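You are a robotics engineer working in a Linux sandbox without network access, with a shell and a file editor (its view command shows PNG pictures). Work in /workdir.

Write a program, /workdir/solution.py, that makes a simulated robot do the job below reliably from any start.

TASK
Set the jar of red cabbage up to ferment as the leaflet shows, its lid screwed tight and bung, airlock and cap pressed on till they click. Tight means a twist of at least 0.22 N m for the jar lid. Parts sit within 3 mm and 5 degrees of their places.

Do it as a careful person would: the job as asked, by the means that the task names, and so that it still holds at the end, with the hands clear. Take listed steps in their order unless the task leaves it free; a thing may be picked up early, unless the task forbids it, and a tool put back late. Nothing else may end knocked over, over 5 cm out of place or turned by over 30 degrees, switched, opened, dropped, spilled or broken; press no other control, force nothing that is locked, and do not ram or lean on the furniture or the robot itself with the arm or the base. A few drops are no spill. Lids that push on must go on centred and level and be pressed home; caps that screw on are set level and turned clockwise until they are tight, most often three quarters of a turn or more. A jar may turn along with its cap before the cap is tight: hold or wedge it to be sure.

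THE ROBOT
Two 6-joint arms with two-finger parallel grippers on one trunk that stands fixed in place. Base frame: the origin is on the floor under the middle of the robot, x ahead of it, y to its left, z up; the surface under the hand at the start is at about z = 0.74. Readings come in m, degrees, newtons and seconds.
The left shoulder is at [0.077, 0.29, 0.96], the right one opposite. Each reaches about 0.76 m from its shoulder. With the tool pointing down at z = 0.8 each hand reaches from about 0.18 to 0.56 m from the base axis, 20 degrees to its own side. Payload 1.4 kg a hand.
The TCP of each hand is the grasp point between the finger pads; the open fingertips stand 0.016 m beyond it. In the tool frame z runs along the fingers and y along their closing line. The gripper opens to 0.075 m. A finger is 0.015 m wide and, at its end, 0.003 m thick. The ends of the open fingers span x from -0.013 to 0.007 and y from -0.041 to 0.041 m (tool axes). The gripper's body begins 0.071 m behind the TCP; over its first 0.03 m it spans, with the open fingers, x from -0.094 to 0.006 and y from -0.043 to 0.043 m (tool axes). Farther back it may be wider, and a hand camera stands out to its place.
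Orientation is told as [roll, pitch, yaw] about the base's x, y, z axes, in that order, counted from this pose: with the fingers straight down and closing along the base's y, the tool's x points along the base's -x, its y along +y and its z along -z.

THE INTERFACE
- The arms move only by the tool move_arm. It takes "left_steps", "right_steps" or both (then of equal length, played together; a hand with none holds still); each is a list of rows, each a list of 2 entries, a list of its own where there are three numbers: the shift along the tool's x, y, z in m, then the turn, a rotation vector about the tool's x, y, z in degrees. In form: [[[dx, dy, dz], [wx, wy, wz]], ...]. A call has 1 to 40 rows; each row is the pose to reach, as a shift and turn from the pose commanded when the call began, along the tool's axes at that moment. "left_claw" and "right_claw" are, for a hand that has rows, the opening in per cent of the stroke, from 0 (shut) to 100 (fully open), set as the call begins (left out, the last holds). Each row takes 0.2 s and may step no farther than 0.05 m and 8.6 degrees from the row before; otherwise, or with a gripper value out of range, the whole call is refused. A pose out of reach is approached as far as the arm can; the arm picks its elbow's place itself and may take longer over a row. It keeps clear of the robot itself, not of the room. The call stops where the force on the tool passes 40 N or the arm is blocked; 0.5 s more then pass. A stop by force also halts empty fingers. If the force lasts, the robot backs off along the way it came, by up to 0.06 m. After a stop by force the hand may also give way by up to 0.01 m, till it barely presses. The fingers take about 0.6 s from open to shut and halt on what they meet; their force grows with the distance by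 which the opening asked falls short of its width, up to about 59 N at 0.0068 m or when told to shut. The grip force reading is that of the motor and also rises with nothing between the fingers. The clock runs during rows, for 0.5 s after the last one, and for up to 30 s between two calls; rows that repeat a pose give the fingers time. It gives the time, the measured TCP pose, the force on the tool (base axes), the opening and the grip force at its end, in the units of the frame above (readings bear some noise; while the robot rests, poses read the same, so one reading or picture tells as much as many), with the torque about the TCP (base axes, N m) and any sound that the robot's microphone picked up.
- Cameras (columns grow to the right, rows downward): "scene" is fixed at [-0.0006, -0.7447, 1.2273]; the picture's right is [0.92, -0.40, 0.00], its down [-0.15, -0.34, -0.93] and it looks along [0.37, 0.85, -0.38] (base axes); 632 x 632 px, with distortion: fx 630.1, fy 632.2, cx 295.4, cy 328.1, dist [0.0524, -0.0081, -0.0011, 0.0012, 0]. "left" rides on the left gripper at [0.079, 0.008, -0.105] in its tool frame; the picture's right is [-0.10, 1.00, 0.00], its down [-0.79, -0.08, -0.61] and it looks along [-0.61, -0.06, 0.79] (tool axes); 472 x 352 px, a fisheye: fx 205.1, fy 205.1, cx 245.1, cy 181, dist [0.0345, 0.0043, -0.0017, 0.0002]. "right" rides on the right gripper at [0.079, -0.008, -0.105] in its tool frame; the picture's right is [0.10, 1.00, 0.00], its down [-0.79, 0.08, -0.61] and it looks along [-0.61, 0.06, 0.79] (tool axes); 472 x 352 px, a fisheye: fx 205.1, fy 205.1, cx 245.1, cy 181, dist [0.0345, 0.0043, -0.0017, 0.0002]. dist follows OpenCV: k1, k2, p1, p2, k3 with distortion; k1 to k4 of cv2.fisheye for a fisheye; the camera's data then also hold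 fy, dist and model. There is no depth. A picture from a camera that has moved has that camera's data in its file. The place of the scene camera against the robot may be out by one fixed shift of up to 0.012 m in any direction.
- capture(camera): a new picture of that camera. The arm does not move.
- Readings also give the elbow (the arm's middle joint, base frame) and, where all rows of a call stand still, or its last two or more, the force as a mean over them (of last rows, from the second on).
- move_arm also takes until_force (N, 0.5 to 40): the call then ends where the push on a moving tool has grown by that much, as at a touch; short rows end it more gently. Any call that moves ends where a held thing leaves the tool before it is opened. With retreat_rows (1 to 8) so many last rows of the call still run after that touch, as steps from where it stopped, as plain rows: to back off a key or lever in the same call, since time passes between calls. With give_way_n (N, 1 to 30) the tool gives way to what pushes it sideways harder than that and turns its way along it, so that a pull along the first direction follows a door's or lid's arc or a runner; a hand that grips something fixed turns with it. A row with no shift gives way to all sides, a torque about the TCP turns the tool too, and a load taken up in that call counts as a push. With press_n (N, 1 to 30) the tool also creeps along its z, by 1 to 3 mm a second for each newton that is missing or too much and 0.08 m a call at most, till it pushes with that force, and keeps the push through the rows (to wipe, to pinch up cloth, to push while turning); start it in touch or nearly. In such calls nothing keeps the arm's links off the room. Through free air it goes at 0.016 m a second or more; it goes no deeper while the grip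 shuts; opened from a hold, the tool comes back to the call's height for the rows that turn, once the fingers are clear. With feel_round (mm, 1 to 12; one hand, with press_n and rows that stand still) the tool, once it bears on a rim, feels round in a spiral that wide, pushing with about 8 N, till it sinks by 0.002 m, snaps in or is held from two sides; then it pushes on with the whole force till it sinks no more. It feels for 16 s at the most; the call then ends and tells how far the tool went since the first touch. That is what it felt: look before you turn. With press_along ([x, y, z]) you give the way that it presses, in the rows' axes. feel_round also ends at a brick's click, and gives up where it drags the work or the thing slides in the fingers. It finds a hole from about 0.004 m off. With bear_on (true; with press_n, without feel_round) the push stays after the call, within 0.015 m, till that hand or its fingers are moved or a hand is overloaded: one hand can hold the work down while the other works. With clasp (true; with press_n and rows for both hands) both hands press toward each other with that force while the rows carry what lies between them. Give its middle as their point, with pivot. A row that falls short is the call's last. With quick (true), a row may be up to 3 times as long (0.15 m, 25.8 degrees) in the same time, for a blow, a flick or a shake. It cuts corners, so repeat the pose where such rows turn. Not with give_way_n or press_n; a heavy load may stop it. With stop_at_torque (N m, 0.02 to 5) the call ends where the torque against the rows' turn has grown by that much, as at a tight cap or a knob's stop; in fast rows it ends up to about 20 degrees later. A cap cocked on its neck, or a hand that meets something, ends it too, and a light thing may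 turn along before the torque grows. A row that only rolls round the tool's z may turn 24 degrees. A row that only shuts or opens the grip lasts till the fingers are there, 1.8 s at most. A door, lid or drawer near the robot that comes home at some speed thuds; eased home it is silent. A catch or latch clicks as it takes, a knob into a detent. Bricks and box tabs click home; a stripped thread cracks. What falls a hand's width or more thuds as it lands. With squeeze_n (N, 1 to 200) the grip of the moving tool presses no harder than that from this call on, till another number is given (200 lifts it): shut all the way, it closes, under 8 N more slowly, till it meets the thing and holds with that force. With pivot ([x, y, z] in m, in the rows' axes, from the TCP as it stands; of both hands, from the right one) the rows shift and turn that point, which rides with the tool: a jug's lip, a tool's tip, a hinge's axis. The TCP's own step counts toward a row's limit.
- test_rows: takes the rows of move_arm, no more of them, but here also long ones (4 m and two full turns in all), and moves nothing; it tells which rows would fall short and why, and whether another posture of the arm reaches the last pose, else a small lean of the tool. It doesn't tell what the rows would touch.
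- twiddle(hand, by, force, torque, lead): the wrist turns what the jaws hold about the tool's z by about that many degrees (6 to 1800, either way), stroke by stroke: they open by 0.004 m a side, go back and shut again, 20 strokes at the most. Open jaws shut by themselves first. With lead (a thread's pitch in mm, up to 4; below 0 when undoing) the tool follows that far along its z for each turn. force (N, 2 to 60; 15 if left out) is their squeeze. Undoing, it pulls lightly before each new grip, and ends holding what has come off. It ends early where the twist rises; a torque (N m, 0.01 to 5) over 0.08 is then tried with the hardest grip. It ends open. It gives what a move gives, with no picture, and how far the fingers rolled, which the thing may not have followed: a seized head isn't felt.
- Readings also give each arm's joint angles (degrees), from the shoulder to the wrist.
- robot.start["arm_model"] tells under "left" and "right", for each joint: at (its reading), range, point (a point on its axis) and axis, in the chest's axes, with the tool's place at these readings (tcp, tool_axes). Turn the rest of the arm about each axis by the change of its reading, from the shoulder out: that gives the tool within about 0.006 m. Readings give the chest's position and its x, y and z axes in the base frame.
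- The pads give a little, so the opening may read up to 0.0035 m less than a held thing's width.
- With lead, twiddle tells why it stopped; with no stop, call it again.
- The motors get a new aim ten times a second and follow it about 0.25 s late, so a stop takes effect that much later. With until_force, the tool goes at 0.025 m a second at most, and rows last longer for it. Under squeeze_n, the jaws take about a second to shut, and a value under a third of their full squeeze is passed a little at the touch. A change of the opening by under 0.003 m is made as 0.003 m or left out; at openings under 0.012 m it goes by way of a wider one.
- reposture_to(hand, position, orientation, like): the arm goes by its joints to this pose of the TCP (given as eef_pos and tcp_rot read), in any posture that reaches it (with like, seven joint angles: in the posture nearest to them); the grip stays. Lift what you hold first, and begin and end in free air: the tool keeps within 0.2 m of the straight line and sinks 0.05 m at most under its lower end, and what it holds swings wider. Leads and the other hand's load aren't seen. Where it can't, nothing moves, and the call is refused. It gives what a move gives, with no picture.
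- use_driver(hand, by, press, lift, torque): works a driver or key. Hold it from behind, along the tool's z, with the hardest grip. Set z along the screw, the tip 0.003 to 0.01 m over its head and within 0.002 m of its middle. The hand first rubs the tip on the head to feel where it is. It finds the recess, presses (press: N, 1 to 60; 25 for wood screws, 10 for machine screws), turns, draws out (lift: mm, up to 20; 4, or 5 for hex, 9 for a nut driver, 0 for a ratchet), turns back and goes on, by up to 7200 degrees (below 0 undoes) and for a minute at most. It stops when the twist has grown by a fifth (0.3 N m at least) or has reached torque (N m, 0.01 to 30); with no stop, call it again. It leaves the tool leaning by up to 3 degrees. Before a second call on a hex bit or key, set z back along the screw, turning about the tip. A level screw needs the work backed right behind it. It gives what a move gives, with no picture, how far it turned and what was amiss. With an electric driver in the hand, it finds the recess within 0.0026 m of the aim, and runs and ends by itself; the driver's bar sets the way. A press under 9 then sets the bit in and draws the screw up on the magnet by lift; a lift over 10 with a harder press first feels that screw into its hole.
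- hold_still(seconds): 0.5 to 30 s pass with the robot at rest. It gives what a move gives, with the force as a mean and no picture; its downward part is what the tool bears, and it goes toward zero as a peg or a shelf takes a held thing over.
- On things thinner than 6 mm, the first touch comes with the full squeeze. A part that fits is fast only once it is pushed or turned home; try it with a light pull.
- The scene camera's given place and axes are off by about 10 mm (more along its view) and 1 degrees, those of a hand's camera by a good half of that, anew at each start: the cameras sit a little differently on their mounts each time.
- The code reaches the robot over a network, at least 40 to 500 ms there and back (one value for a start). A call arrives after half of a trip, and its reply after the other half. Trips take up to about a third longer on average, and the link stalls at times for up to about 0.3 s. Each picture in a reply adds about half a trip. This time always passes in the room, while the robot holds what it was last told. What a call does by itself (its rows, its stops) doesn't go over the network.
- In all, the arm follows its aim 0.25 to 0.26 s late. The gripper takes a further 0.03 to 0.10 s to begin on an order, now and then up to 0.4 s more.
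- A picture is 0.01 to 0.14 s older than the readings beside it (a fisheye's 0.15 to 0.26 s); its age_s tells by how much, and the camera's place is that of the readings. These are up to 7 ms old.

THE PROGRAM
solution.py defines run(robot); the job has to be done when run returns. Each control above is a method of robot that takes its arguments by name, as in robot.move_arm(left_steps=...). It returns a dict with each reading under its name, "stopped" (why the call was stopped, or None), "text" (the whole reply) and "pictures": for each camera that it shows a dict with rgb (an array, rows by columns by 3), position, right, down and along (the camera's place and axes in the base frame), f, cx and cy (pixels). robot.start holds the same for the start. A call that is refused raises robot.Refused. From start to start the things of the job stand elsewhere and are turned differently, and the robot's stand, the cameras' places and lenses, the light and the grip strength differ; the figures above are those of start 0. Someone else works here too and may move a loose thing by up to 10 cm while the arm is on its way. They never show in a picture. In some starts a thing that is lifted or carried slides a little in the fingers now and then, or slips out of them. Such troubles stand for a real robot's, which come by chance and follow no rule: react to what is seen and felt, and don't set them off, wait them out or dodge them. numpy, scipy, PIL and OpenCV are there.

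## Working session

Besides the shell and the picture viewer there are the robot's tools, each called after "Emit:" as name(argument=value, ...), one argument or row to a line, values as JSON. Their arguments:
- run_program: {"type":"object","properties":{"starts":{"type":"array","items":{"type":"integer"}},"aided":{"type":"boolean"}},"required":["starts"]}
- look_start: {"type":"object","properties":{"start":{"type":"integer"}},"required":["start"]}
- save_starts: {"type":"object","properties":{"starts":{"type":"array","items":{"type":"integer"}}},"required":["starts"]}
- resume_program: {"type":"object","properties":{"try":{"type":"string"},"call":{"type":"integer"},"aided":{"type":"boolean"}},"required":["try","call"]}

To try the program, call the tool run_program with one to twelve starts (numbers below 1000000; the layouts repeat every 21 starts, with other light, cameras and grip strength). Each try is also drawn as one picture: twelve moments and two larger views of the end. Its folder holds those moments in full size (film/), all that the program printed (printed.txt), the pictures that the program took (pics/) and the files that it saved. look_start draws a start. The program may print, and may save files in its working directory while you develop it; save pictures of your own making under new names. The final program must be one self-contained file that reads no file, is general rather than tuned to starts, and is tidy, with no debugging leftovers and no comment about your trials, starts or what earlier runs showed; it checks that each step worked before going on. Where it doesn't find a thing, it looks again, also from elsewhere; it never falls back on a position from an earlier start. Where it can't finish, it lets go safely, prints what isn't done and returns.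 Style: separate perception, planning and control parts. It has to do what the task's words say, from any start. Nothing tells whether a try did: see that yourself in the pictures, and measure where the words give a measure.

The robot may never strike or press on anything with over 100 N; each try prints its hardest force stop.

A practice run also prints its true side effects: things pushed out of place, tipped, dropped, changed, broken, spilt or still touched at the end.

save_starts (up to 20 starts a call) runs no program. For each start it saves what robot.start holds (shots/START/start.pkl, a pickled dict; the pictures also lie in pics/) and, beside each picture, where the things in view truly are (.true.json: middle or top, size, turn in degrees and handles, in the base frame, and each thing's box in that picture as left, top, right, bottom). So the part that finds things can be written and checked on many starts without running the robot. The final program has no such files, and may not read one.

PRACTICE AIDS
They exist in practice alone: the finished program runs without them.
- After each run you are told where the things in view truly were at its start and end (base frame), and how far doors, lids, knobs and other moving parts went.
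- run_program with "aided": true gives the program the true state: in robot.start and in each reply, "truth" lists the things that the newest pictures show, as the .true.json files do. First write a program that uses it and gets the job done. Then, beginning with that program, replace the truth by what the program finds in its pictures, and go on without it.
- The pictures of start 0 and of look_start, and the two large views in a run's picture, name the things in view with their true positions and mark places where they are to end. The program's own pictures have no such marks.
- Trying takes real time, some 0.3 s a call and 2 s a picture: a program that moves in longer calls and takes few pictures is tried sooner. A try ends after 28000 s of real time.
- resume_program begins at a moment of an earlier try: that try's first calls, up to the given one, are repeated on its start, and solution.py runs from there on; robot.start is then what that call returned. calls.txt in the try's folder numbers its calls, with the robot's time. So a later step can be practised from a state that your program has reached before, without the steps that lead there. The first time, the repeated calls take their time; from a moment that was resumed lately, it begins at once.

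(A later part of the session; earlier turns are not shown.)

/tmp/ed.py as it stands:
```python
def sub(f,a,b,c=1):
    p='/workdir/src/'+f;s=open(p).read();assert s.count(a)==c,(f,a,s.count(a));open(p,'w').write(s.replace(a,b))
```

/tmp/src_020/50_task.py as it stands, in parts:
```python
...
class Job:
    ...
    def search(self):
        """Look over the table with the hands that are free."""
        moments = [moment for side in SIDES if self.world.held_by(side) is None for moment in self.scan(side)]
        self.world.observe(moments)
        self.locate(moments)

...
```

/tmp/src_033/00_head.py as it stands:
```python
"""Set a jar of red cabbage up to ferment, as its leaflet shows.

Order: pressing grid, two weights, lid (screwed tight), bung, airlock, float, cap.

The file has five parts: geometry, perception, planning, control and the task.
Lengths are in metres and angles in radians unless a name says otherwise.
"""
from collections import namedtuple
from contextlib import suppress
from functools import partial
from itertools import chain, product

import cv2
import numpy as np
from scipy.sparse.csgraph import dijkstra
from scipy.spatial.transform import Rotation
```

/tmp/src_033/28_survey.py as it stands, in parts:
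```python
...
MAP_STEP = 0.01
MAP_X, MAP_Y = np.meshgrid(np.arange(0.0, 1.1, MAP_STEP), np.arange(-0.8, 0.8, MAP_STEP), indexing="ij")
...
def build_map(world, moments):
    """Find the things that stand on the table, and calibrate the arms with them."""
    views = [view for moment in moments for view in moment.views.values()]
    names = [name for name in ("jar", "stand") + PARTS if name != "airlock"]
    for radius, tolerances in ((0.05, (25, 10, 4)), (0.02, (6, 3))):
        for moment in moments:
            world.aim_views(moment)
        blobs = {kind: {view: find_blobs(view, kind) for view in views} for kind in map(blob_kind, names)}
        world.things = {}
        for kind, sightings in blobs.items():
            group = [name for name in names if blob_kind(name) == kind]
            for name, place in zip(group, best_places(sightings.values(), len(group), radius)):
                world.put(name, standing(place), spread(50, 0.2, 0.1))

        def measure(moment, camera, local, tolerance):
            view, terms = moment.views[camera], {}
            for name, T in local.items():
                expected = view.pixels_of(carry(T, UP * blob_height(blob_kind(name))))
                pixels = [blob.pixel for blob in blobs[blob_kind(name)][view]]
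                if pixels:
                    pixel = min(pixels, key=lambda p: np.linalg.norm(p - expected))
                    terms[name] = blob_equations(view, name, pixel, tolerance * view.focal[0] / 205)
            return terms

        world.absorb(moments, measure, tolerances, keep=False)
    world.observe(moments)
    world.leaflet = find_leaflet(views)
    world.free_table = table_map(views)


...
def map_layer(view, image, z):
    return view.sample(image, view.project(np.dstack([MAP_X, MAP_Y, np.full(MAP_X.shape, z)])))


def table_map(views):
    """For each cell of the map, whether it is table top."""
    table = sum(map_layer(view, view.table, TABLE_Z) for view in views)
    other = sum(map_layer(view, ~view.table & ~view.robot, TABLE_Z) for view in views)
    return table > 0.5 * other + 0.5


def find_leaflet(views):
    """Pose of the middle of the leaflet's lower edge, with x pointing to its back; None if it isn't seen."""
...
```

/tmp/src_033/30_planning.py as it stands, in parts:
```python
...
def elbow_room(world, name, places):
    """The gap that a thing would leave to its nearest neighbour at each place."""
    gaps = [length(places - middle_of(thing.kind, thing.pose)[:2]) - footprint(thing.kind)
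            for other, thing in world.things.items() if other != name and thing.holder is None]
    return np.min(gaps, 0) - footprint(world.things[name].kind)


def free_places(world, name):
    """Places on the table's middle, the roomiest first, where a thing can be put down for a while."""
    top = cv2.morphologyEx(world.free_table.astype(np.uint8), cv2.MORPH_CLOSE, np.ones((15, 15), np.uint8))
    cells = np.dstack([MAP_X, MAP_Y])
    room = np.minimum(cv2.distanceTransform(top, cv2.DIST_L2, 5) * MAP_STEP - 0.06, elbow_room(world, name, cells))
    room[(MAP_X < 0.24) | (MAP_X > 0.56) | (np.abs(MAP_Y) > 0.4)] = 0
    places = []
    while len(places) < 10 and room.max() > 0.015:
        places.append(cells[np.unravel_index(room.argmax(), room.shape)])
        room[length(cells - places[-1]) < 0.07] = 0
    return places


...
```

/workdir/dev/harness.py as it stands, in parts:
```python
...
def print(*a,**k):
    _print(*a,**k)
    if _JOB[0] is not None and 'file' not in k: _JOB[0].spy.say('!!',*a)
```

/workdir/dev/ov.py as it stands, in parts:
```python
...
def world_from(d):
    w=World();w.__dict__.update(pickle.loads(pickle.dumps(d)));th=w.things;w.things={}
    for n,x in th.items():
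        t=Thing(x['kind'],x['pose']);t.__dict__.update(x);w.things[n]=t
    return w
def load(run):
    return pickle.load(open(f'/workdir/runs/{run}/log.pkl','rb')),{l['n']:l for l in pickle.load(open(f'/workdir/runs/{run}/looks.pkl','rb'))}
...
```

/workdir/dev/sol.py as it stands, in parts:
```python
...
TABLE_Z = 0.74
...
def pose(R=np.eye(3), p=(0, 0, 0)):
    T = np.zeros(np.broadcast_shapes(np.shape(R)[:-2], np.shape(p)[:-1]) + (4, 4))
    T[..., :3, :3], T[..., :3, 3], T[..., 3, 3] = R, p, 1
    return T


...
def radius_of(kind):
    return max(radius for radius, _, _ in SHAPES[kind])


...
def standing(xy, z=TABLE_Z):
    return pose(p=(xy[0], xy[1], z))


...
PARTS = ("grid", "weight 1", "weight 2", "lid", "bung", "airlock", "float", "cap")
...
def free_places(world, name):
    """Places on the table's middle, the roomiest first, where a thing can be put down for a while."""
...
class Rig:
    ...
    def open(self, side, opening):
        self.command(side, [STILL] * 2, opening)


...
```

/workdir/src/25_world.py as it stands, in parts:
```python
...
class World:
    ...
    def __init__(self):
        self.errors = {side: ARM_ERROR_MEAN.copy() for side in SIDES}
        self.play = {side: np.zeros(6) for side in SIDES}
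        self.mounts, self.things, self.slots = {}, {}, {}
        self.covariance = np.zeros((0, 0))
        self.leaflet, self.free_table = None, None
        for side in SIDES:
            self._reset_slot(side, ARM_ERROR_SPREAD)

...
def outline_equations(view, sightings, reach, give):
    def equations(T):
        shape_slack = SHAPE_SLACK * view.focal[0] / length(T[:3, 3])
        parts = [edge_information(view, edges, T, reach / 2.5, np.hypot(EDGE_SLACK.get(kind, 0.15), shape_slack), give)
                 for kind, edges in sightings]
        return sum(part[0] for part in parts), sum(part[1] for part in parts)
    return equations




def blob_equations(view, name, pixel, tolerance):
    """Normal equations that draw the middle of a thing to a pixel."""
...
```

```bash
cd /workdir && cat src/20_vision*; ls dev; cat dev/build.py dev/full.py; cat dev/harness.py 2>/dev/null | head -150
```

```text
# =============================================================================
# Perception: pictures, outlines and the map
# =============================================================================

# Hue (degrees), its tolerance and the range of saturation, with the table's colour taken as white.
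COLOURS = {
    "jar": (182, 30, 0.12, 9), "cabbage": (-42, 38, 0.08, 9), "grid": (-100, 28, 0.03, 0.125),
    "weight": (-110, 13, 0.19, 9), "lid": (182, 25, 0.17, 9), "bung": (53, 10, 0.38, 9),
    "airlock": (-120, 28, 0.07, 0.45), "float": (80, 12, 0.28, 9), "cap": (26, 14, 0.33, 9),
    "stand": (62, 14, 0.11, 0.33), "paper": (-100, 40, 0.03, 0.13), "sunk float": (112, 32, 0.04, 0.25),
}
OPAQUE = ("grid", "weight", "lid", "bung", "float", "cap")

Edges = namedtuple("Edges", "points pixels normals")


class View:
    """One picture of a hand's camera with its fisheye lens, split into colour channels."""

    def __init__(self, picture):
        self.rgb = picture["rgb"]
        self.focal = np.array([picture["f"], picture["fy"]])
        self.centre = np.array([picture["cx"], picture["cy"]])
        self.lens = np.r_[picture["dist"][3::-1], 1]
        axes = np.array([picture["right"], picture["down"], picture["along"]]).T
        self.given_pose = pose(Rotation.from_matrix(axes).as_matrix(), picture["position"])
        self.pose = self.given_pose

    def balance(self, white):
        colour = (self.rgb / white).astype(np.float32)
        r, g, b = np.moveaxis(colour, 2, 0)
        warm, yellow = (r - g) / 2, (r + g - 2 * b) * 0.2887
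        self.linear = colour ** 2.2
        self.light = (r + g + b) / 3
        self.saturation = np.hypot(warm, yellow) / (self.light + 0.02)
        self.hue = np.degrees(np.arctan2(yellow, warm))
        self.robot = (self.light < 0.33) & (self.saturation < 0.2)
        self.hand = cv2.dilate(cv2.erode(self.robot.astype(np.uint8), np.ones((3, 3))), np.ones((7, 7))) > 0
        self.table = (self.saturation < 0.04) & (self.light > 0.55)
        self.masks = {}

    def table_colour(self):
        """Median colour of the bright pixels where the table should be; None if little shows."""
        x, y = np.meshgrid(np.arange(0.25, 0.65, 0.01), np.arange(-0.4, 0.5, 0.01))
        pixels = self.project(np.c_[x.ravel(), y.ravel(), np.full(x.size, TABLE_Z)])
        colours = self.sample(self.rgb, pixels).astype(float)
        warm = (colours[:, 0] > 1.02 * colours[:, 2]) & (colours.min(1) > 0.68 * colours.max(1))
        colours = colours[warm & (colours[:, 2] > 75)]
        if len(colours) < 60:
            return None
        light = colours.sum(1)
        return np.median(colours[light > 0.7 * np.percentile(light, 85)], 0)

    def mask(self, kind):
        if kind not in self.masks:
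            hue, tolerance, low, high = COLOURS[kind]
            darkest = 0.7 if kind in ("grid", "paper") else 0.15
            self.masks[kind] = ((np.abs((self.hue - hue + 180) % 360 - 180) < tolerance)
                                & (self.saturation > low) & (self.saturation < high)
                                & (self.light > darkest))
        return self.masks[kind]

    def pixels_of(self, X):
        """Pixels of points given in the camera's axes."""
        aside = np.hypot(X[..., 0], X[..., 1]) + 1e-12
        angle = np.arctan2(aside, X[..., 2])
        scale = angle * np.polyval(self.lens, angle * angle) / aside
        return X[..., :2] * scale[..., None] * self.focal + self.centre

    def rays_of(self, pixels):
        """Unit rays in the camera's axes."""
        pixels = np.asarray(pixels, float)
        flat = (pixels - self.centre) / self.focal
        for _ in range(6):
            angle = length(flat)[..., None]
            rays = np.concatenate([unit(flat) * np.sin(angle), np.cos(angle)], -1)
            flat = flat + 0.9 * (pixels - self.pixels_of(rays)) / self.focal
        return rays

    def project(self, points):
        return self.pixels_of(carry(inverse(self.pose), points))

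    def on_plane(self, pixels, z):
        rays = self.rays_of(pixels) @ self.pose[:3, :3].T
        reach = (z - self.pose[2, 3]) / np.minimum(rays[..., 2:], -1e-3)
        return self.pose[:3, 3] + rays * reach

    @staticmethod
    def sample(image, pixels):
        """Interpolated values of an image; zero outside it."""
        if image.dtype == bool:
            image = image.astype(np.float32)
        flat = np.clip(pixels.reshape(-1, 2), -9, 9999).astype(np.float32)
        padded = np.resize(flat, (-(-max(len(flat), 1) // 256), 256, 2))
        values = cv2.remap(image, padded, None, cv2.INTER_LINEAR)
        values = values.reshape(-1, *image.shape[2:])[:len(flat)]
        return values.reshape(*pixels.shape[:-1], *image.shape[2:])


def ray_depths(shape, origin, rays):
    """Distance along each ray to a stack of cylinders, in the stack's axes; infinite for a miss."""
    depth = np.full(len(rays), np.inf)
    a = rays[:, 0] ** 2 + rays[:, 1] ** 2 + 1e-12
    b = rays[:, :2] @ origin[:2]
    rise = np.where(np.abs(rays[:, 2]) < 1e-9, 1e-9, rays[:, 2])
    for radius, bottom, top in shape:
        gap = b * b - a * (origin[:2] @ origin[:2] - radius ** 2)
        root = np.sqrt(np.maximum(gap, 0))
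        ends = np.sort([(bottom - origin[2]) / rise, (top - origin[2]) / rise], 0)
        enter, leave = np.maximum((-b - root) / a, ends[0]), np.minimum((root - b) / a, ends[1])
        depth = np.minimum(depth, np.where((gap > 0) & (leave > np.maximum(enter, 0)), enter, np.inf))
    return depth


def rim_points(radius, z, count):
    a = np.arange(count) * 2 * np.pi / count
    points = np.c_[radius * np.cos(a), radius * np.sin(a), np.full(count, z)]
    return points, np.c_[-np.sin(a), np.cos(a), np.zeros(count)]


def outline(view, shape, T):
    """Points on the silhouette of a shape at pose T in the camera: own axes, pixels, outward normals."""
    eye = inverse(T)[:3, 3]
    distance, aside = np.linalg.norm(eye), np.hypot(eye[0], eye[1])
    density = view.focal[0] / distance / 1.5
    parts = []
    for radius, bottom, top in shape:
        count = int(np.clip(2 * np.pi * radius * density, 12, 140))
        parts += [rim_points(radius, z, count) for z in (bottom, top)]
        if aside > radius:
            count = int(np.clip((top - bottom) * density * aside / distance, 1, 40))
            heights = bottom + (top - bottom) * (np.arange(count) + 0.5) / count
            for a in np.arctan2(eye[1], eye[0]) + np.array([-1, 1]) * np.arccos(radius / aside):
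                points = np.outer(heights, UP) + radius * np.array([np.cos(a), np.sin(a), 0])
                parts.append((points, np.tile(UP, (count, 1))))
    points, tangents = (np.vstack(column) for column in zip(*parts))
    pixels = view.pixels_of(carry(T, points))
    normals = unit(view.pixels_of(carry(T, points + 1e-4 * tangents)) - pixels) @ [[0, -1], [1, 0]]
    beside = view.rays_of(np.vstack([pixels + 0.3 * normals, pixels - 0.3 * normals])) @ T[:3, :3]
    ahead, behind = np.isfinite(ray_depths(shape, eye, beside)).reshape(2, -1)
    normals[ahead] *= -1
    keep = ahead != behind
    return points[keep], pixels[keep], normals[keep]


def search_lines(pixels, normals, reach):
    offsets = np.arange(-reach - 3, reach + 3.01, 0.5)
    return offsets, pixels[:, None] + normals[:, None] * offsets[:, None]


def slopes_of(profiles):
    slopes = np.zeros_like(profiles)
    slopes[:, 2:-2] = profiles[:, 4:] + profiles[:, 3:-1] - profiles[:, 1:-3] - profiles[:, :-4]
    return slopes


def between(inside, outside):
    """The places on each search line that have an inside shortly before and an outside shortly after them."""
    return np.pad(inside[:, :-12] & outside[:, 12:] & outside[:, 10:-2], ((0, 0), (6, 6)))


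def peaks_of(slopes):
    return np.pad((slopes[:, 1:-1] >= slopes[:, 2:]) & (slopes[:, 1:-1] >= slopes[:, :-2]), ((0, 0), (1, 1)))


def best_edges(points, pixels, normals, offsets, slopes, merits):
    """The best peak of slope on each search line that has one; merits weigh the places."""
    scores = slopes * merits * peaks_of(slopes) * (1 - 0.5 * np.abs(offsets) / offsets[-1])
    best, near = scores.argmax(1).clip(3, len(offsets) - 4), np.arange(-3, 4)
    peak = np.take_along_axis(slopes, best[:, None] + near, 1)
    peak = np.maximum(peak - 0.6 * peak[:, 3:4], 0)
    offset, found = offsets[best] + 0.5 * (peak @ near) / (peak.sum(1) + 1e-9), scores.max(1) > 0
    return Edges(points[found], (pixels + normals * offset[:, None])[found], normals[found])


def edge_profiles(view, kind, lines, colours):
    """Along each line of pixels, a value that rises where a thing ends, and which pixels are the thing's."""
    if kind == "airlock":
        warmth = np.log((colours[..., 0] + 0.01) / (colours[..., 2] + 0.01))
        step = warmth - np.median(warmth[:, -4:], 1, keepdims=True)
        return 0.4 * np.clip(step, -0.45, 0.1), (step < -0.2) & (warmth < -0.25)
    own = view.sample(view.mask(kind), lines) > 0.5
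    if kind == "sunk float":
        return 0.4 * np.log((colours[..., 2] + 0.01) / (colours[..., 1] + 0.01)), own
    if kind == "grid" or not own.any():
        return -0.6 * colours[..., 2], own
    deep = own[:, :-4] & own[:, 4:]
    tint = unit(np.median(unit(colours[:, :-4][deep] if deep.any() else colours[own]), 0))
    return np.linalg.norm(colours - (colours @ tint)[..., None] * tint, axis=2), own


class EdgeSearch:
    """Search lines across the silhouette of a thing expected at pose T in the camera; screens may hide some.

    counts tells how many lines are in sight, and on how many the thing's own colour ends.
    By contrast, an opaque thing is also measured where a sheen or a like background hides its colour.
    """

    def __init__(self, view, kind, T, reach, screens=(), by_contrast=False):
        points, pixels, normals = outline(view, SHAPES[kind], T)
        shown = (view.sample(view.light, pixels + 3 * normals) > 0.05) & (view.sample(view.hand, pixels) < 0.5)
        distances = length(carry(T, points))
        for shape, other, behind in screens:
            rays = view.rays_of(pixels[shown] + normals[shown]) @ other[:3, :3]
            shown[shown] = ray_depths(shape, inverse(other)[:3, 3], rays) > distances[shown] + behind
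        self.expected = Edges(points[shown], pixels[shown], normals[shown])
        self.offsets, lines = search_lines(pixels[shown], normals[shown], reach)
        colours = view.sample(view.linear, lines)
        profiles, own = edge_profiles(view, kind, lines, colours)
        free = (view.sample(view.robot, lines) < 0.3) & (view.sample(view.light, lines) > 0.1)
        self.slopes, ends = slopes_of(profiles), between(own, free & ~own)
        self.merits = ends & (self.slopes > 0.08)
        self.strengths = 1.0 * self.merits
        self.counts = (shown.sum(), (self.merits & peaks_of(self.slopes)).any(1).sum())
        if by_contrast and kind in OPAQUE:
            self.slopes = length(slopes_of(colours))
            contrasts = between(free, free) * self.slopes / (length(colours) + 0.02)
            self.merits = (contrasts > 0.2) * (1 + ends)
            self.strengths = np.minimum(contrasts / 0.6, 1) * (0.8 + 0.2 * ends)

    def edges(self):
        return best_edges(*self.expected, self.offsets, self.slopes, self.merits)

    def support(self, moves):
        """The share of the outline that lies on an edge for each row of moves along the search lines."""
        peaks = self.strengths * peaks_of(self.slopes)
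        nearness = np.exp(-(self.offsets - self.offsets[:, None]) ** 2 / 2)
        marks = (peaks[:, None] * nearness).max(2)
        columns = np.round(2 * (moves - self.offsets[0])).astype(int).clip(0, len(self.offsets) - 1)
        return marks[np.arange(len(marks)), columns].sum(1) / max(len(marks), 1)


def edge_slopes(view, edges, T):
    """How far each edge moves along its normal for a nudge of the pose T, in the camera's axes."""
    X = carry(T, edges.points)
    moved = view.pixels_of(X[None] + 1e-6 * np.eye(3)[:, None]) - view.pixels_of(X)
    gradient = (moved * edges.normals).sum(2).T / 1e-6
    return np.c_[gradient, np.cross(X - T[:3, 3], gradient)]


def edge_misfit(view, edges, T):
    return ((view.pixels_of(carry(T, edges.points)) - edges.pixels) * edges.normals).sum(1)


def edge_information(view, edges, T, tolerance, slack=0.15, give=0.0):
    """Normal equations of the edges for a nudge of the pose T, in the camera's axes.

    The outline as a whole may be shifted by about slack pixels, and swollen, tapered or stretched by give more.
    """
    misfit, slopes = edge_misfit(view, edges, T), edge_slopes(view, edges, T)
    heights = edges.points[:, 2] - edges.points[:, 2].mean()
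    J = np.c_[slopes, edges.normals, np.ones(len(misfit)), heights / (heights.std() + 2 * MM),
              np.abs(slopes[:, :3] @ T[:3, 2]) / length(slopes[:, :3])]
    weights = 1 / (1 + (misfit / tolerance) ** 2) ** 2 / max(tolerance, 0.6) ** 2
    H, g = J.T * weights @ J, J.T * weights @ misfit
    gain = np.linalg.solve(H[6:, 6:] + np.diag((slack + give * np.array([0, 0, 1, 0.5, 0.5])) ** -2.0), H[6:, :6]).T
    return H[:6, :6] - gain @ H[6:, :6], g[:6] - gain @ g[6:]


def finger_outline(opening):
    """The outer and inner edge of each finger as the hand's camera sees them, with the side that is free."""
    z_outer, z_inner = np.linspace(13, -44, 40), np.linspace(16, -20, 20)
    thickness = np.interp(-z_outer, np.arange(-16, 49, 8), [2.4, 3.6, 5, 6.2, 8.1, 11.6, 14.8, 18, 21.2])
    flare = np.interp(-z_inner, np.arange(-16, 25, 10), [-5.3, -14.9, -22.4, -28.5, -37.3])
    half = opening / 2 / MM
    for side in (-1, 1):
        yield np.c_[7 + 0.0091 * (16 - z_outer), side * (half + thickness), z_outer] * MM, side
        x, z = np.r_[np.linspace(3, -5.3, 6)[:-1], flare], np.r_[np.full(5, 16), z_inner]
        yield np.c_[x, np.full(25, side * (half + 0.4)), z] * MM, -side


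def calibrate_mount(views, opening, given):
    """True pose of a hand's camera in the tool, from where its pictures show the fingers."""
    tool, total = inverse(given), np.zeros(6)
    prior = np.diag(1 / np.repeat([5 * MM, 0.35 * DEG], 3) ** 2)
    for reach in (16, 12, 8, 5, 3, 2, 2):
        sightings = []
        for view in views:
            parts = []
            for points, side in finger_outline(opening):
                pixels = view.pixels_of(carry(tool, points))
                normals = unit(np.gradient(pixels, axis=0)) @ [[0, -1], [1, 0]]
                normals *= np.sign(normals[:, :1]) * side
                offsets, lines = search_lines(pixels, normals, reach)
                light = view.sample(view.linear, lines).mean(2)
                slopes = slopes_of(light)
                merits = between(light < 0.09, light > 0.15) & (slopes > 0.05)
                parts.append(best_edges(points, pixels, normals, offsets, slopes, merits))
            sightings.append((view, Edges(*(np.vstack(column) for column in zip(*parts)))))
        for _ in range(3):
            H, g = prior.copy(), prior @ total
            for view, edges in sightings:
                information, pull = edge_information(view, edges, tool, reach / 2.5)
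                H, g = H + information, g + pull
            total = total - np.linalg.solve(H, g)
            tool = nudged(inverse(given), total)
    return inverse(tool)


def silhouette(view, kind, T):
    """Filled outline of a thing at the base pose T, as a mask of the picture."""
    image = np.zeros(view.light.shape, np.uint8)
    for radius, bottom, top in SHAPES[kind]:
        points = np.vstack([rim_points(radius, z, 20)[0] for z in (bottom, top)])
        pixels = np.clip(view.project(carry(T, points)), -999, 1999)
        cv2.fillConvexPoly(image, cv2.convexHull((pixels * 8).astype(np.int32)), 1, shift=3)
    return image > 0


Blob = namedtuple("Blob", "pixel place size region")


def find_blobs(view, kind, smallest=0.5, largest=1.4, toppled=False):
    """Patches of a thing's colour that lie on the table and have about its size, standing or toppled."""
    mask = view.mask(kind).astype(np.uint8)
    if kind in ("grid", "airlock", "cabbage"):
        mask = cv2.morphologyEx(mask, cv2.MORPH_CLOSE, np.ones((3, 3), np.uint8))
    if kind in ("grid", "airlock", "stand"):
        mask = cv2.morphologyEx(mask, cv2.MORPH_OPEN, np.ones((3, 3), np.uint8))
    blobs = []
    for contour in cv2.findContours(mask, cv2.RETR_EXTERNAL, cv2.CHAIN_APPROX_NONE)[0]:
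        moments = cv2.moments(contour)
        if moments["m00"] < 15:
            continue
        pixel = np.array([moments["m10"], moments["m01"]]) / moments["m00"]
        place = view.on_plane(pixel, TABLE_Z + blob_height(kind))
        if not (0.05 < place[0] < 0.95 and abs(place[1]) < 0.75):
            continue
        region = cv2.drawContours(np.zeros_like(mask), [contour], 0, 1, -1)
        poses = [lying(kind, place, yaw) for yaw in (0, 1.6)] if toppled or kind == "airlock" else [standing(place)]
        size = region.sum() / max(np.mean([silhouette(view, kind, T).sum() for T in poses]), 1)
        if not smallest < size < largest:
            continue
        near, far = (cv2.dilate(region, np.ones((n, n), np.uint8)) > 0 for n in (7, 11))
        if view.table[far & ~near].mean() > (0.25 if kind == "cabbage" else 0.4):
            blobs.append(Blob(pixel, place, size, region > 0))
    return blobs


def blob_height(kind):
    """Height over the table of the point that the middle of a thing's patch shows."""
    return {"airlock": 0.017, "grid": 0.004, "cabbage": 0.055}.get(kind, height_of(kind) / 2)


__pycache__
bench.py
build.py
cal1.py
cal2.py
cal3.py
cal4.py
cal_run.py
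cam.py
drop.py
e1.py
e2.py
e3.py
e4.py
e5.py
e6.py
e7.py
e8.py
edgevar.py
ent.py
ent2.py
feat.py
fing.pkl
fing.py
fric.py
full.py
harness.py
ins.py
kin.py
kin0.py
lay.py
lead.py
leaf.py
mont.py
moves.py
ov.py
ovw.sh
rel.py
relook.py
replay.py
res.py
runs.txt
rz.py
shape.py
slides.py
sol.py
sph.py
stiff.py
stiff2.py
t_plan.py
t_rest.py
t_survey.py
t_sv.py
t_top.py
t_way.py
tr.py
unused.py
v1.py
vis.py
x1.py
x_flip.py
x_lay.py
zoom.py
import glob,sys
def source(): return ''.join(open(f).read() for f in sorted(glob.glob('/workdir/src/*.py'))).rstrip()+'\n'
if __name__=='__main__':
    s=source()
    open('/workdir/dev/sol.py','w').write(s)
    if len(sys.argv)>1 and sys.argv[1]=='final': open('/workdir/solution.py','w').write(s)
    elif len(sys.argv)>1: open('/workdir/solution.py','w').write(s+'\n\n'+open('/workdir/dev/harness.py').read()+''.join(open(f).read() for f in sys.argv[2:]))
def steps(job):
    job.survey();job.spy.say('lost',job.lost);checkpoint(job,'survey')
    for name in PARTS:
        job.spy.say('=====',name)
        job.complete(name);job.spy.say('=====',compare(job,name));checkpoint(job,name.replace(' ',''))
    job.finish()
def run(robot): guarded(fresh(robot),steps)
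# ---------------------------------------------------------------- dev harness
import pickle as _pk, sys as _sys, traceback as _tb, time as _time
np.set_printoptions(precision=1,suppress=True,linewidth=200)
_NM={'pickle weight':'weight','jar lid':'lid','rubber bung':'bung','airlock float':'float','airlock cap':'cap','pickling jar':'jar','pressing grid':'grid','airlock':'airlock','airlock stand':'stand','leaflet':'leaflet'}
class Spy:
    def __init__(s,robot):
        s._r=robot;s.start=robot.start;s.Refused=robot.Refused;s.n=0;s.log=[('start',{},robot.start)];s.f=open('trace.txt','w');s.truth=robot.start.get('truth');s.looks=[];s.events=[]
    def say(s,*a):
        print(*a,file=s.f,flush=True)
    def __getattr__(s,name):
        fn=getattr(s._r,name)
        def call(**kw):
            r=fn(**kw);s.n+=1;s.log.append((name,kw,r));s.truth=r.get('truth',s.truth)
            if name=='capture': s.say('#%d capture %s'%(s.n,kw['camera']));return r
            sd='left' if 'left_steps' in kw or kw.get('hand')=='left' else 'right'
            rows=kw.get(sd+'_steps');o={k:(np.round(v,2).tolist() if not isinstance(v,str) else v) for k,v in kw.items() if not k.endswith('_steps')}
            extra={k:v for k,v in r.items() if not k.startswith(('left','right','chest')) and k not in('t','text','pictures','truth','stopped')}
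            s.say('#%d t%.0f %s %s n%d d%s %s -> p%s F%s M%s w%.1f g%.0f %s %s'%(s.n,r['t'],name[:4],sd[0],len(rows or []),np.array(rows[-1][0])*1000 if rows else '',o or '',np.array(r[sd+'_eef_pos'])*1000,np.array(r.get(sd+'_mean force',r[sd+'_force'])),r[sd+'_ft_torque'],r[sd+'_grip_width']*1000,r[sd+'_grasp_force'],'STOP '+str(r['stopped']) if r['stopped'] else '',extra or ''))
            return r
        return call
    def close(s):
        _pk.dump(s.log,open('log.pkl','wb'));_pk.dump(s.looks,open('looks.pkl','wb'));_pk.dump(s.events,open('events.pkl','wb'))
def state_of(job):
    w=job.world
    d={k:v for k,v in w.__dict__.items() if k!='things'}
    d['things']={n:dict(t.__dict__) for n,t in w.things.items()}
    return _pk.loads(_pk.dumps(dict(world=d,rig={k:v for k,v in job.rig.__dict__.items() if k in('opening','white','given_mounts')},job={k:v for k,v in job.__dict__.items() if k not in('world','rig','first','spy')})))
def world_from(d,w=None):
    w=w or World();w.__dict__.update(_pk.loads(_pk.dumps(d)));th=w.things;w.things={}
    for n,x in th.items():
        t=Thing(x['kind'],x['pose']);t.__dict__.update(x);w.things[n]=t
    return w
def checkpoint(job,tag):
    _pk.dump(state_of(job),open('state_%s.pkl'%tag,'wb'));job.spy.say('== checkpoint',tag,job.spy.n)
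def restore(robot,path):
    st=_pk.load(open('/workdir/runs/'+path,'rb'));spy=Spy(robot)
    pics=_pk.load(open('/workdir/shots/0/start.pkl','rb'))['pictures']
    spy.start=dict(robot.start,pictures=pics)
    job=Job(spy);job.spy=spy;job.lost=set();job.searched=set();world_from(st['world'],job.world);job.rig.__dict__.update(st['rig']);job.__dict__.update(st['job']);job.rig._note(robot.start);job.rig.aim=dict(job.rig.read)
    return job
def fresh(robot):
    spy=Spy(robot);job=Job(spy);job.spy=spy;return job
def true_of(job,name):
    if not job.spy.truth or name not in job.world.things: return None
    k=job.world.things[name].kind;m=middle_of(k,job.rig.pose_of(name))
    c=[x for x in job.spy.truth if _NM.get(x['name'])==k]
    return min(c,key=lambda x:np.linalg.norm(np.array(x['centre'])-m)) if c else None
def compare(job,name,ref='jar'):
    a,b=true_of(job,name),true_of(job,ref)
    if a is None or b is None: return name+' no truth'
    T=job.rig.pose_of(name);est=(middle_of(job.world.things[name].kind,T)-job.rig.pose_of(ref)[:3,3])*1000
    tr=(np.array(a['centre'])-np.r_[b['centre'][:2],b['foot_top_z'][0]])*1000
    return '%s true%s tilt%s est%s tilt%.1f err%s'%(name,tr,a['tilt'],est,angle_between(T[:3,2],UP)/DEG,est-tr)
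World.doubt=lambda self,name: np.sqrt(np.diag(self.covariance)[self.slots[name]])
_DEPTH=[0]
def _wrap(name):
    fn=getattr(World,name)
    def f(self,*a,**k):
        job=_JOB[0]
        if job is not None and not _DEPTH[0]: job.spy.events.append((name,job.spy.n,_pk.loads(_pk.dumps((a,k)))))
        _DEPTH[0]+=1
        try: return fn(self,*a,**k)
        finally: _DEPTH[0]-=1
    setattr(World,name,f)
for _n in('put','loosen','grip','let_go','attach','slide','set_looks'): _wrap(_n)
_capture=Rig.capture
def _spy_capture(self,*c):
    m=_capture(self,*c);m.n=self.robot.n;m.white=dict(self.white);return m
Rig.capture=_spy_capture
_observe=World.observe
def _spy_observe(self,moments,*a,**k):
    job=_JOB[0]
    if job is not None: job.spy.events.append(('observe',job.spy.n,[dict(n=getattr(m,'n',0),q=m.q,cams=list(m.views),white=getattr(m,'white',dict(job.rig.white))) for m in moments]))
    if job is None or len(moments)>1: return _observe(self,moments,*a,**k)
    before=state_of(job)['world'];r=_observe(self,moments,*a,**k);m=moments[0]
    job.spy.looks.append(dict(n=job.spy.n,q=m.q,cams=list(m.views),white=dict(job.rig.white),before=before,after=state_of(job)['world']))
    job.spy.say('   seen',' '.join('%s.%s:%d/%d'%(c[0],n.replace('weight ','w') if k!='cabbage' else 'cab',v[1],v[0]) for (c,n,k),v in m.counts.items() if v[0]>15))
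    for n,t in self.things.items():
        if t.holder: job.spy.say('   held',compare(job,n),'inhand',carry(t.pose,UP*GRIPS[t.kind].height)*1000,'sd',self.doubt(n)[:3]*1000)
    if _sys._getframe(2).f_code.co_name=='check': job.spy.say('   check',compare(job,job.stack[-1]),m.shares(job.stack[-1]))
    return r
World.observe=_spy_observe
def _tell(cls,name):
    fn=getattr(cls,name)
    def f(self,*a,**k):
        if _JOB[0] is not None: _JOB[0].spy.say('--',name,*[x for x in a if isinstance(x,str)])
        return fn(self,*a,**k)
    setattr(cls,name,f)
for _n in('scan','tug','put_down','press_again','grasp','bring','enter','press_home','screw_lid','recover'): _tell(Job,_n)
_tell(World,'has_moved')
_fs=World.follow_slide
def _spy_fs(self,name,view,height):
    a=self.things[name].pose;_DEPTH[0]+=1
    try: _fs(self,name,view,height)
    finally: _DEPTH[0]-=1
    b=self.things[name].pose
    if a is not b and _JOB[0] is not None: _JOB[0].spy.say('   slid',(carry(b,UP*height)-carry(a,UP*height))*1000,twist_between(a,b)[4]/DEG)
World.follow_slide=_spy_fs
_JOB=[None]
def guarded(job,fn):
    _JOB[0]=job
    try: fn(job)
    except Trouble as t: print('GAVE UP',t);job.finish()
    except Exception: _tb.print_exc(limit=-3,file=_sys.stdout)
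    finally: job.spy.close()

_print=print
def print(*a,**k):
    _print(*a,**k)
    if _JOB[0] is not None and 'file' not in k: _JOB[0].spy.say('!!',*a)
```

```bash
cd /workdir && ls runs | tail -30; cat dev/t_way.py; cat dev/t_plan.py | head -40; ls runs/*/state_survey.pkl | wc -l; python3 - <<'E'
import json,glob
for s in (6,20,15):
    f=glob.glob(f'/workdir/shots/{s}/pics/*scene*.true.json')[0]
    d=json.load(open(f))
    d=d if isinstance(d,list) else d.get('things',d)
    print(s,[(x['name'],[round(v,2) for v in x['centre'][:2]]) for x in d])
E
```

```text
025_start5
025_start6
025_start7
025_start8
026_start17
026_start8
027_start17
028_start0
028_start10
028_start11
028_start13
028_start14
028_start9
029_start0
030_start9
031_start9
032_start0
033_start0
034_start43
034_start44
034_start46
034_start47
034_start48
034_start52
034_start54
034_start57
034_start58
034_start60
034_start61
034_start62
import sys,time;sys.path.insert(0,'/workdir/dev')
from ov import *
import sol
class R:
    def __init__(s,st): s.start=st
def job_at(run,tag):
    st=pickle.load(open(f'/workdir/runs/{run}/state_{tag}.pkl','rb'));log=pickle.load(open(f'/workdir/runs/{run}/log.pkl','rb'))
    n=int([l for l in open(f'/workdir/runs/{run}/trace.txt') if 'checkpoint '+tag in l][0].split()[-1])
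    job=Job(R(log[0][2]));job.world=job.rig.world=world_from(st['world']);job.rig.__dict__.update(st['rig']);job.__dict__.update(st['job'])
    job.rig._note([r for k,_,r in log[:n+1] if k!='capture'][-1]);return job
if __name__=='__main__':
    job=job_at('034_start57','lid');w=job.world;rig=job.rig;name='bung'
    seat=job.seat(name,FITS[name].lowest)
    for side in SIDES:
        print(side,'pick',pick_strains(w,side,name,w.things[name].pose)[1][28:46]);print(side,'place',place_strains(w,side,name,seat,job.lifts(name))[28:46])
    plan=plan_pick(w,name,seat,job.lifts(name));print(plan)
    rig.q['right']=PARKED['right'];room=rig.room('left');room.opening=open_width('bung',w.things[name].pose)
    goal=w.joints_for('left',shifted(plan.hand,UP*pick_lift('bung',w.things[name].pose)))
    print(goal/DEG,rig.q['left']/DEG,room.clearance(np.array([rig.q['left'],goal]))*1000)
    for l in(0,.01,.02,.03,.06,.12,.2):
        q=w.joints_for('left',shifted(w.tool('left',goal),UP*l));print(l,q/DEG,joint_room(q)/DEG,room.clearance(q)*1000)
    room=rig.room('left');print(room.opening,room.clearance(np.array([rig.q['left'],goal]))*1000,plan_path(room,rig.q['left'],goal))
import sys,time,pickle
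sys.path.insert(0,'/workdir/dev')
from sol import *
from lay import truth
from t_survey import NM
np.set_printoptions(precision=2,suppress=True,linewidth=190)
def true_world(st):
    w=World();k=0
    for t in truth(st):
        n=NM[t['name']]
        if n=='weight': k+=1;n='weight %d'%k
        if n=='leaflet':
            continue
        w.put(n,lying('airlock',np.array(t['centre']),t['yaw']*DEG) if n=='airlock' else standing(t['centre']),spread(1,1,1))
    w.free_table=(MAP_X>0.15)&(MAP_X<0.8)
    return w
H={'grid':.10,'weight 1':.103,'weight 2':.119,'lid':.14,'bung':.161,'airlock':.169,'float':.20,'cap':.236}
LF={'grid':(0,.02,.065),'weight 1':(.033,.06),'weight 2':(.017,.045),'lid':(0,.03),'bung':(0,.03),'airlock':(0,.04),'float':(0.02,.065),'cap':(0,.03)}
if __name__=='__main__':
  for st in (list(map(int,sys.argv[1:])) or range(21)):
    w=true_world(st);t0=time.time();out=[]
    if 'jar' not in w.things: print(st,'no jar');continue
    for n in PARTS:
        if n not in w.things: out.append(n+' ?');continue
        f=FITS[n];seat=shifted(w.things['jar'].pose,UP*f.rest)
        p=plan_pick(w,n,shifted(w.things['jar'].pose,UP*f.lowest),np.linspace(0,f.entry+STANDOFF-f.lowest,3))
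        if p is None:
            d=plan_tug(w,n);out.append(n[:3]+' DRAG '+str(d and (d.twist,d.side,round(angle_between(d.hand[:3,2],-UP)/DEG),round(np.arcsin(d.hand[2,1])/DEG))))
            if d:
                w.things[n].pose=nudged(d.hand,d.twist)@inverse(d.hand)@w.things[n].pose;p=plan_pick(w,n,shifted(w.things['jar'].pose,UP*f.lowest),np.linspace(0,f.entry+STANDOFF-f.lowest,3))
        if p is None: out.append('NONE')
        else:
            tilt=angle_between(p.hand[:3,2],-w.things[n].pose[:3,2])/DEG
            out.append('%s %s%.0f%s'%(n[:3],p.side[0],tilt,('' if p.relay is None else ' RELAY')+(' roll%.0f'%(np.arcsin(p.hand[2,1])/DEG) if abs(p.hand[2,1])>0.1 else '')))
        w.things[n].pose=seat
    print(st,'|'.join(out),'%.1fs'%(time.time()-t0),flush=True)
41
6 [('pickling jar', [0.52, -0.19]), ('pressing grid', [0.65, 0.4]), ('pickle weight', [0.45, 0.09]), ('pickle weight', [0.54, 0.2]), ('airlock float', [0.63, 0.0]), ('jar lid', [0.5, 0.34]), ('rubber bung', [0.42, -0.33]), ('airlock', [0.45, -0.04]), ('airlock cap', [0.53, -0.01]), ('airlock stand', [0.62, -0.18])]
20 [('pickling jar', [0.39, 0.0]), ('pressing grid', [0.49, 0.17]), ('pickle weight', [0.21, 0.1]), ('pickle weight', [0.2, 0.23]), ('airlock float', [0.6, -0.12]), ('jar lid', [0.15, 0.51]), ('rubber bung', [0.39, 0.19]), ('airlock', [0.5, -0.11]), ('airlock cap', [0.55, 0.1]), ('leaflet', [0.54, 0.41]), ('airlock stand', [0.56, -0.02])]
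15 [('pickling jar', [0.52, 0.23]), ('pressing grid', [0.29, 0.35]), ('pickle weight', [0.38, 0.31]), ('pickle weight', [0.57, 0.41]), ('airlock float', [0.48, 0.07]), ('jar lid', [0.41, 0.48]), ('rubber bung', [0.61, 0.03]), ('airlock', [0.37, 0.07]), ('airlock cap', [0.25, -0.03]), ('airlock stand', [0.47, -0.03])]
```

```bash
cd /workdir && rm -rf /tmp/src_034 && cp -r src /tmp/src_034 && python3 - <<'E'
import sys;sys.path.insert(0,'/tmp')
from ed import sub
sub('28_survey.py','''    world.leaflet = find_leaflet(views)
    world.free_table = table_map(views)
''','''    world.leaflet = find_leaflet(views)
    world.table_room = table_room(views, [thing.pose[:2, 3] for thing in world.things.values()])
''')
sub('28_survey.py','''def table_map(views):
    """For each cell of the map, whether it is table top."""
    table = sum(map_layer(view, view.table, TABLE_Z) for view in views)
    other = sum(map_layer(view, ~view.table & ~view.robot, TABLE_Z) for view in views)
    return table > 0.5 * other + 0.5
''','''def table_room(views, places):
    """For each cell of the map, how much table top there is to spare around a thing that is put there.

    The floor may have the table's colour, so only what lies between the places of things counts.
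    """
    table = sum(map_layer(view, view.table, TABLE_Z) for view in views)
    other = sum(map_layer(view, ~view.table & ~view.robot, TABLE_Z) for view in views)
    top = cv2.morphologyEx(np.uint8(table > 0.5 * other + 0.5), cv2.MORPH_CLOSE, np.ones((15, 15), np.uint8))
    borders = ConvexHull(places).equations
    inside = -(np.dstack([MAP_X, MAP_Y]) @ borders[:, :2].T + borders[:, 2]).max(-1)
    return np.minimum(cv2.distanceTransform(top, cv2.DIST_L2, 5) * MAP_STEP - 0.06, inside)
''')
sub('00_head.py','from scipy.spatial.transform import Rotation','from scipy.spatial import ConvexHull\nfrom scipy.spatial.transform import Rotation')
sub('25_world.py','self.leaflet, self.free_table = None, None','self.leaflet, self.table_room = None, None')
sub('25_world.py','''    return equations




def blob_equations''','''    return equations


def blob_equations''')
sub('30_planning.py','''    top = cv2.morphologyEx(world.free_table.astype(np.uint8), cv2.MORPH_CLOSE, np.ones((15, 15), np.uint8))
    cells = np.dstack([MAP_X, MAP_Y])
    room = np.minimum(cv2.distanceTransform(top, cv2.DIST_L2, 5) * MAP_STEP - 0.06, elbow_room(world, name, cells))
''','''    cells = np.dstack([MAP_X, MAP_Y])
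    room = np.minimum(world.table_room, elbow_room(world, name, cells))
''')
E
python3 dev/build.py; cat dev/ov.py | head -60; cat dev/lay.py | head -30
```

```text
import sys,pickle
sys.path.insert(0,'/workdir/dev')
from sol import *
np.set_printoptions(precision=2,suppress=True,linewidth=190)
def world_from(d):
    w=World();w.__dict__.update(pickle.loads(pickle.dumps(d)));th=w.things;w.things={}
    for n,x in th.items():
        t=Thing(x['kind'],x['pose']);t.__dict__.update(x);w.things[n]=t
    return w
def load(run):
    return pickle.load(open(f'/workdir/runs/{run}/log.pkl','rb')),{l['n']:l for l in pickle.load(open(f'/workdir/runs/{run}/looks.pkl','rb'))}
def moment(log,l,when='after'):
    w=world_from(l[when]);views={}
    for k,c in enumerate(l['cams'][::-1]):
        v=View(log[l['n']-k][2]['pictures'][c]);v.balance(l['white'][c]);views[c]=v
    m=Moment(l['q'],views);w.aim_views(m);return w,m
def canvas(v,sc): return cv2.resize(v.rgb[...,::-1],None,fx=sc,fy=sc,interpolation=cv2.INTER_CUBIC)
def dots(im,px,sc,col):
    for p in px:
        p=((p+0.5)*sc-0.5)
        if 0<=p[0]<im.shape[1]-1 and 0<=p[1]<im.shape[0]-1: im[int(round(p[1])),int(round(p[0]))]=col
if __name__=='__main__':
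    run,sc,crop,cols=sys.argv[1],int(sys.argv[2]),list(map(int,sys.argv[3].split(','))),int(sys.argv[4]);log,looks=load(run);ims=[]
    for n in sys.argv[5:]:
        w,m=moment(log,looks[int(n)])
        for c,v in m.views.items():
            im=canvas(v,sc)
            for name,t in w.things.items():
                T=inverse(v.pose)@w.pose_of(name,m.q)
                for k in w.things[name].looks:
                    dots(im,outline(v,SHAPES[k],T)[1],sc,(0,255,255))
                if name=='jar':
                    for r,z in((0.043,.15),(0.048,.15)): dots(im,v.pixels_of(carry(T,rim_points(r,z,90)[0])),sc,(0,0,255))
            im=im[crop[1]*sc:crop[3]*sc,crop[0]*sc:crop[2]*sc].copy();cv2.putText(im,f'{n} {c}',(4,14),0,0.5,(0,255,255),1);ims.append(im)
    while len(ims)%cols: ims.append(ims[0]*0)
    cv2.imwrite('/workdir/pics/m.png',np.vstack([np.hstack(ims[i:i+cols]) for i in range(0,len(ims),cols)]))
import json,pickle
def truth(i):
    T={}
    for c in ['scene','left','right']:
        for t in json.load(open(f'/workdir/shots/{i}/pics/000_{c}.true.json'))['things']:
            k=(t['name'],tuple(t['centre']))
            if k not in T: T[k]=t
    return list(T.values())
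if __name__=='__main__':
  for i in range(12,24):
    s=pickle.load(open(f'/workdir/shots/{i}/start.pkl','rb'))
    T=truth(i)
    def f(n): return ' '.join('(%.2f,%.2f)'%tuple(t['centre'][:2])+(' %.0f'%t['yaw'] if n.startswith('airlock') and n in('airlock','airlock stand') else '') for t in T if t['name']==n)
    print(i,'jar',f('pickling jar'),'grid',f('pressing grid'),'w',f('pickle weight'),'lid',f('jar lid'),'bung',f('rubber bung'),'air',f('airlock'),'st',f('airlock stand'),'fl',f('airlock float'),'cap',f('airlock cap'))
  for i in range(0,24):
    s=pickle.load(open(f'/workdir/shots/{i}/start.pkl','rb'))
    print(i,s['left_eef_pos'],s['right_eef_pos'],s['left_tcp_rot'],s['right_tcp_rot'], s['pictures']['scene']['position'], round(s['pictures']['scene']['f']),s['pictures']['left']['f'],s['pictures']['left']['rgb'].shape, set(t['foot_top_z'][0] for t in truth(i)))
  print({t['name']:t['size'] for i in range(40) for t in truth(i)})
  print(set((t['name'],tuple(t['size'])) for i in range(40) for t in truth(i)))
```

```bash
cd /workdir && cat > dev/t_free.py <<'E'
import sys,glob,re;sys.path.insert(0,'/workdir/dev')
from ov import *
def upgrade(w):
    if getattr(w,'table_room',None) is None:
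        top=cv2.morphologyEx(np.uint8(w.free_table),cv2.MORPH_CLOSE,np.ones((15,15),np.uint8))
        b=ConvexHull([t.pose[:2,3] for t in w.things.values()]).equations
        w.table_room=np.minimum(cv2.distanceTransform(top,cv2.DIST_L2,5)*MAP_STEP-0.06,-(np.dstack([MAP_X,MAP_Y])@b[:,:2].T+b[:,2]).max(-1))
    return w
if __name__=='__main__':
    L={}
    for f in sorted(glob.glob('/workdir/runs/*/state_survey.pkl')):
        L[int(re.search(r'start(\d+)',f).group(1))%21]=f
    ims=[]
    for k in sorted(L):
        w=upgrade(world_from(pickle.load(open(L[k],'rb'))['world']))
        out=[];im=cv2.resize(np.dstack([np.uint8(w.free_table)*90,np.uint8(w.table_room>0.015)*120,np.uint8(w.free_table)*90]),None,fx=2,fy=2,interpolation=0)
        P=lambda p:(int((p[1]+0.8)*200),int(p[0]*200))
        for n,t in w.things.items(): cv2.circle(im,P(t.pose[:2,3]),int(200*radius_of(t.kind)),(255,255,255),1)
        for n in PARTS:
            pl=free_places(w,n);out.append(len(pl))
            if n=='weight 1':
                for p in pl: cv2.circle(im,P(p),2,(0,0,255),-1)
            w.things[n].pose=standing(w.things['jar'].pose[:2,3],0.9)
        cv2.putText(im,str(k),(4,14),0,0.5,(0,255,255),1);ims.append(im)
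        print(k,L[k].split('/')[-2],out)
    while len(ims)%4: ims.append(ims[0]*0)
    cv2.imwrite('/workdir/pics/m.png',np.vstack([np.hstack(ims[i:i+4]) for i in range(0,len(ims),4)]))
E
python3 dev/t_free.py
```

```text
0 028_start0 [4, 10, 10, 7, 10, 10, 10, 10]
1 034_start43 [5, 9, 9, 4, 10, 6, 10, 10]
2 034_start44 [7, 10, 10, 6, 10, 10, 10, 10]
3 022_start3 [4, 10, 10, 5, 10, 10, 10, 10]
4 034_start46 [6, 10, 10, 10, 10, 10, 10, 10]
5 034_start47 [3, 5, 7, 5, 9, 7, 9, 10]
6 034_start48 [1, 4, 6, 6, 9, 7, 10, 10]
7 025_start7 [3, 6, 8, 4, 8, 7, 10, 10]
8 026_start8 [7, 10, 10, 10, 10, 10, 10, 10]
9 028_start9 [4, 9, 8, 6, 10, 8, 10, 10]
10 034_start52 [2, 5, 5, 4, 6, 5, 6, 7]
11 028_start11 [4, 7, 8, 6, 10, 9, 10, 10]
12 034_start54 [4, 9, 9, 6, 10, 7, 10, 10]
13 028_start13 [4, 10, 10, 4, 10, 9, 10, 10]
14 028_start14 [4, 9, 9, 3, 10, 10, 10, 10]
15 034_start57 [5, 10, 10, 5, 10, 10, 10, 10]
16 034_start58 [6, 10, 10, 7, 10, 10, 10, 10]
17 026_start17 [1, 6, 6, 1, 6, 4, 8, 10]
18 034_start60 [5, 10, 10, 8, 10, 10, 10, 10]
19 034_start61 [5, 10, 10, 8, 10, 10, 10, 10]
20 034_start62 [5, 10, 8, 6, 9, 9, 9, 9]
```

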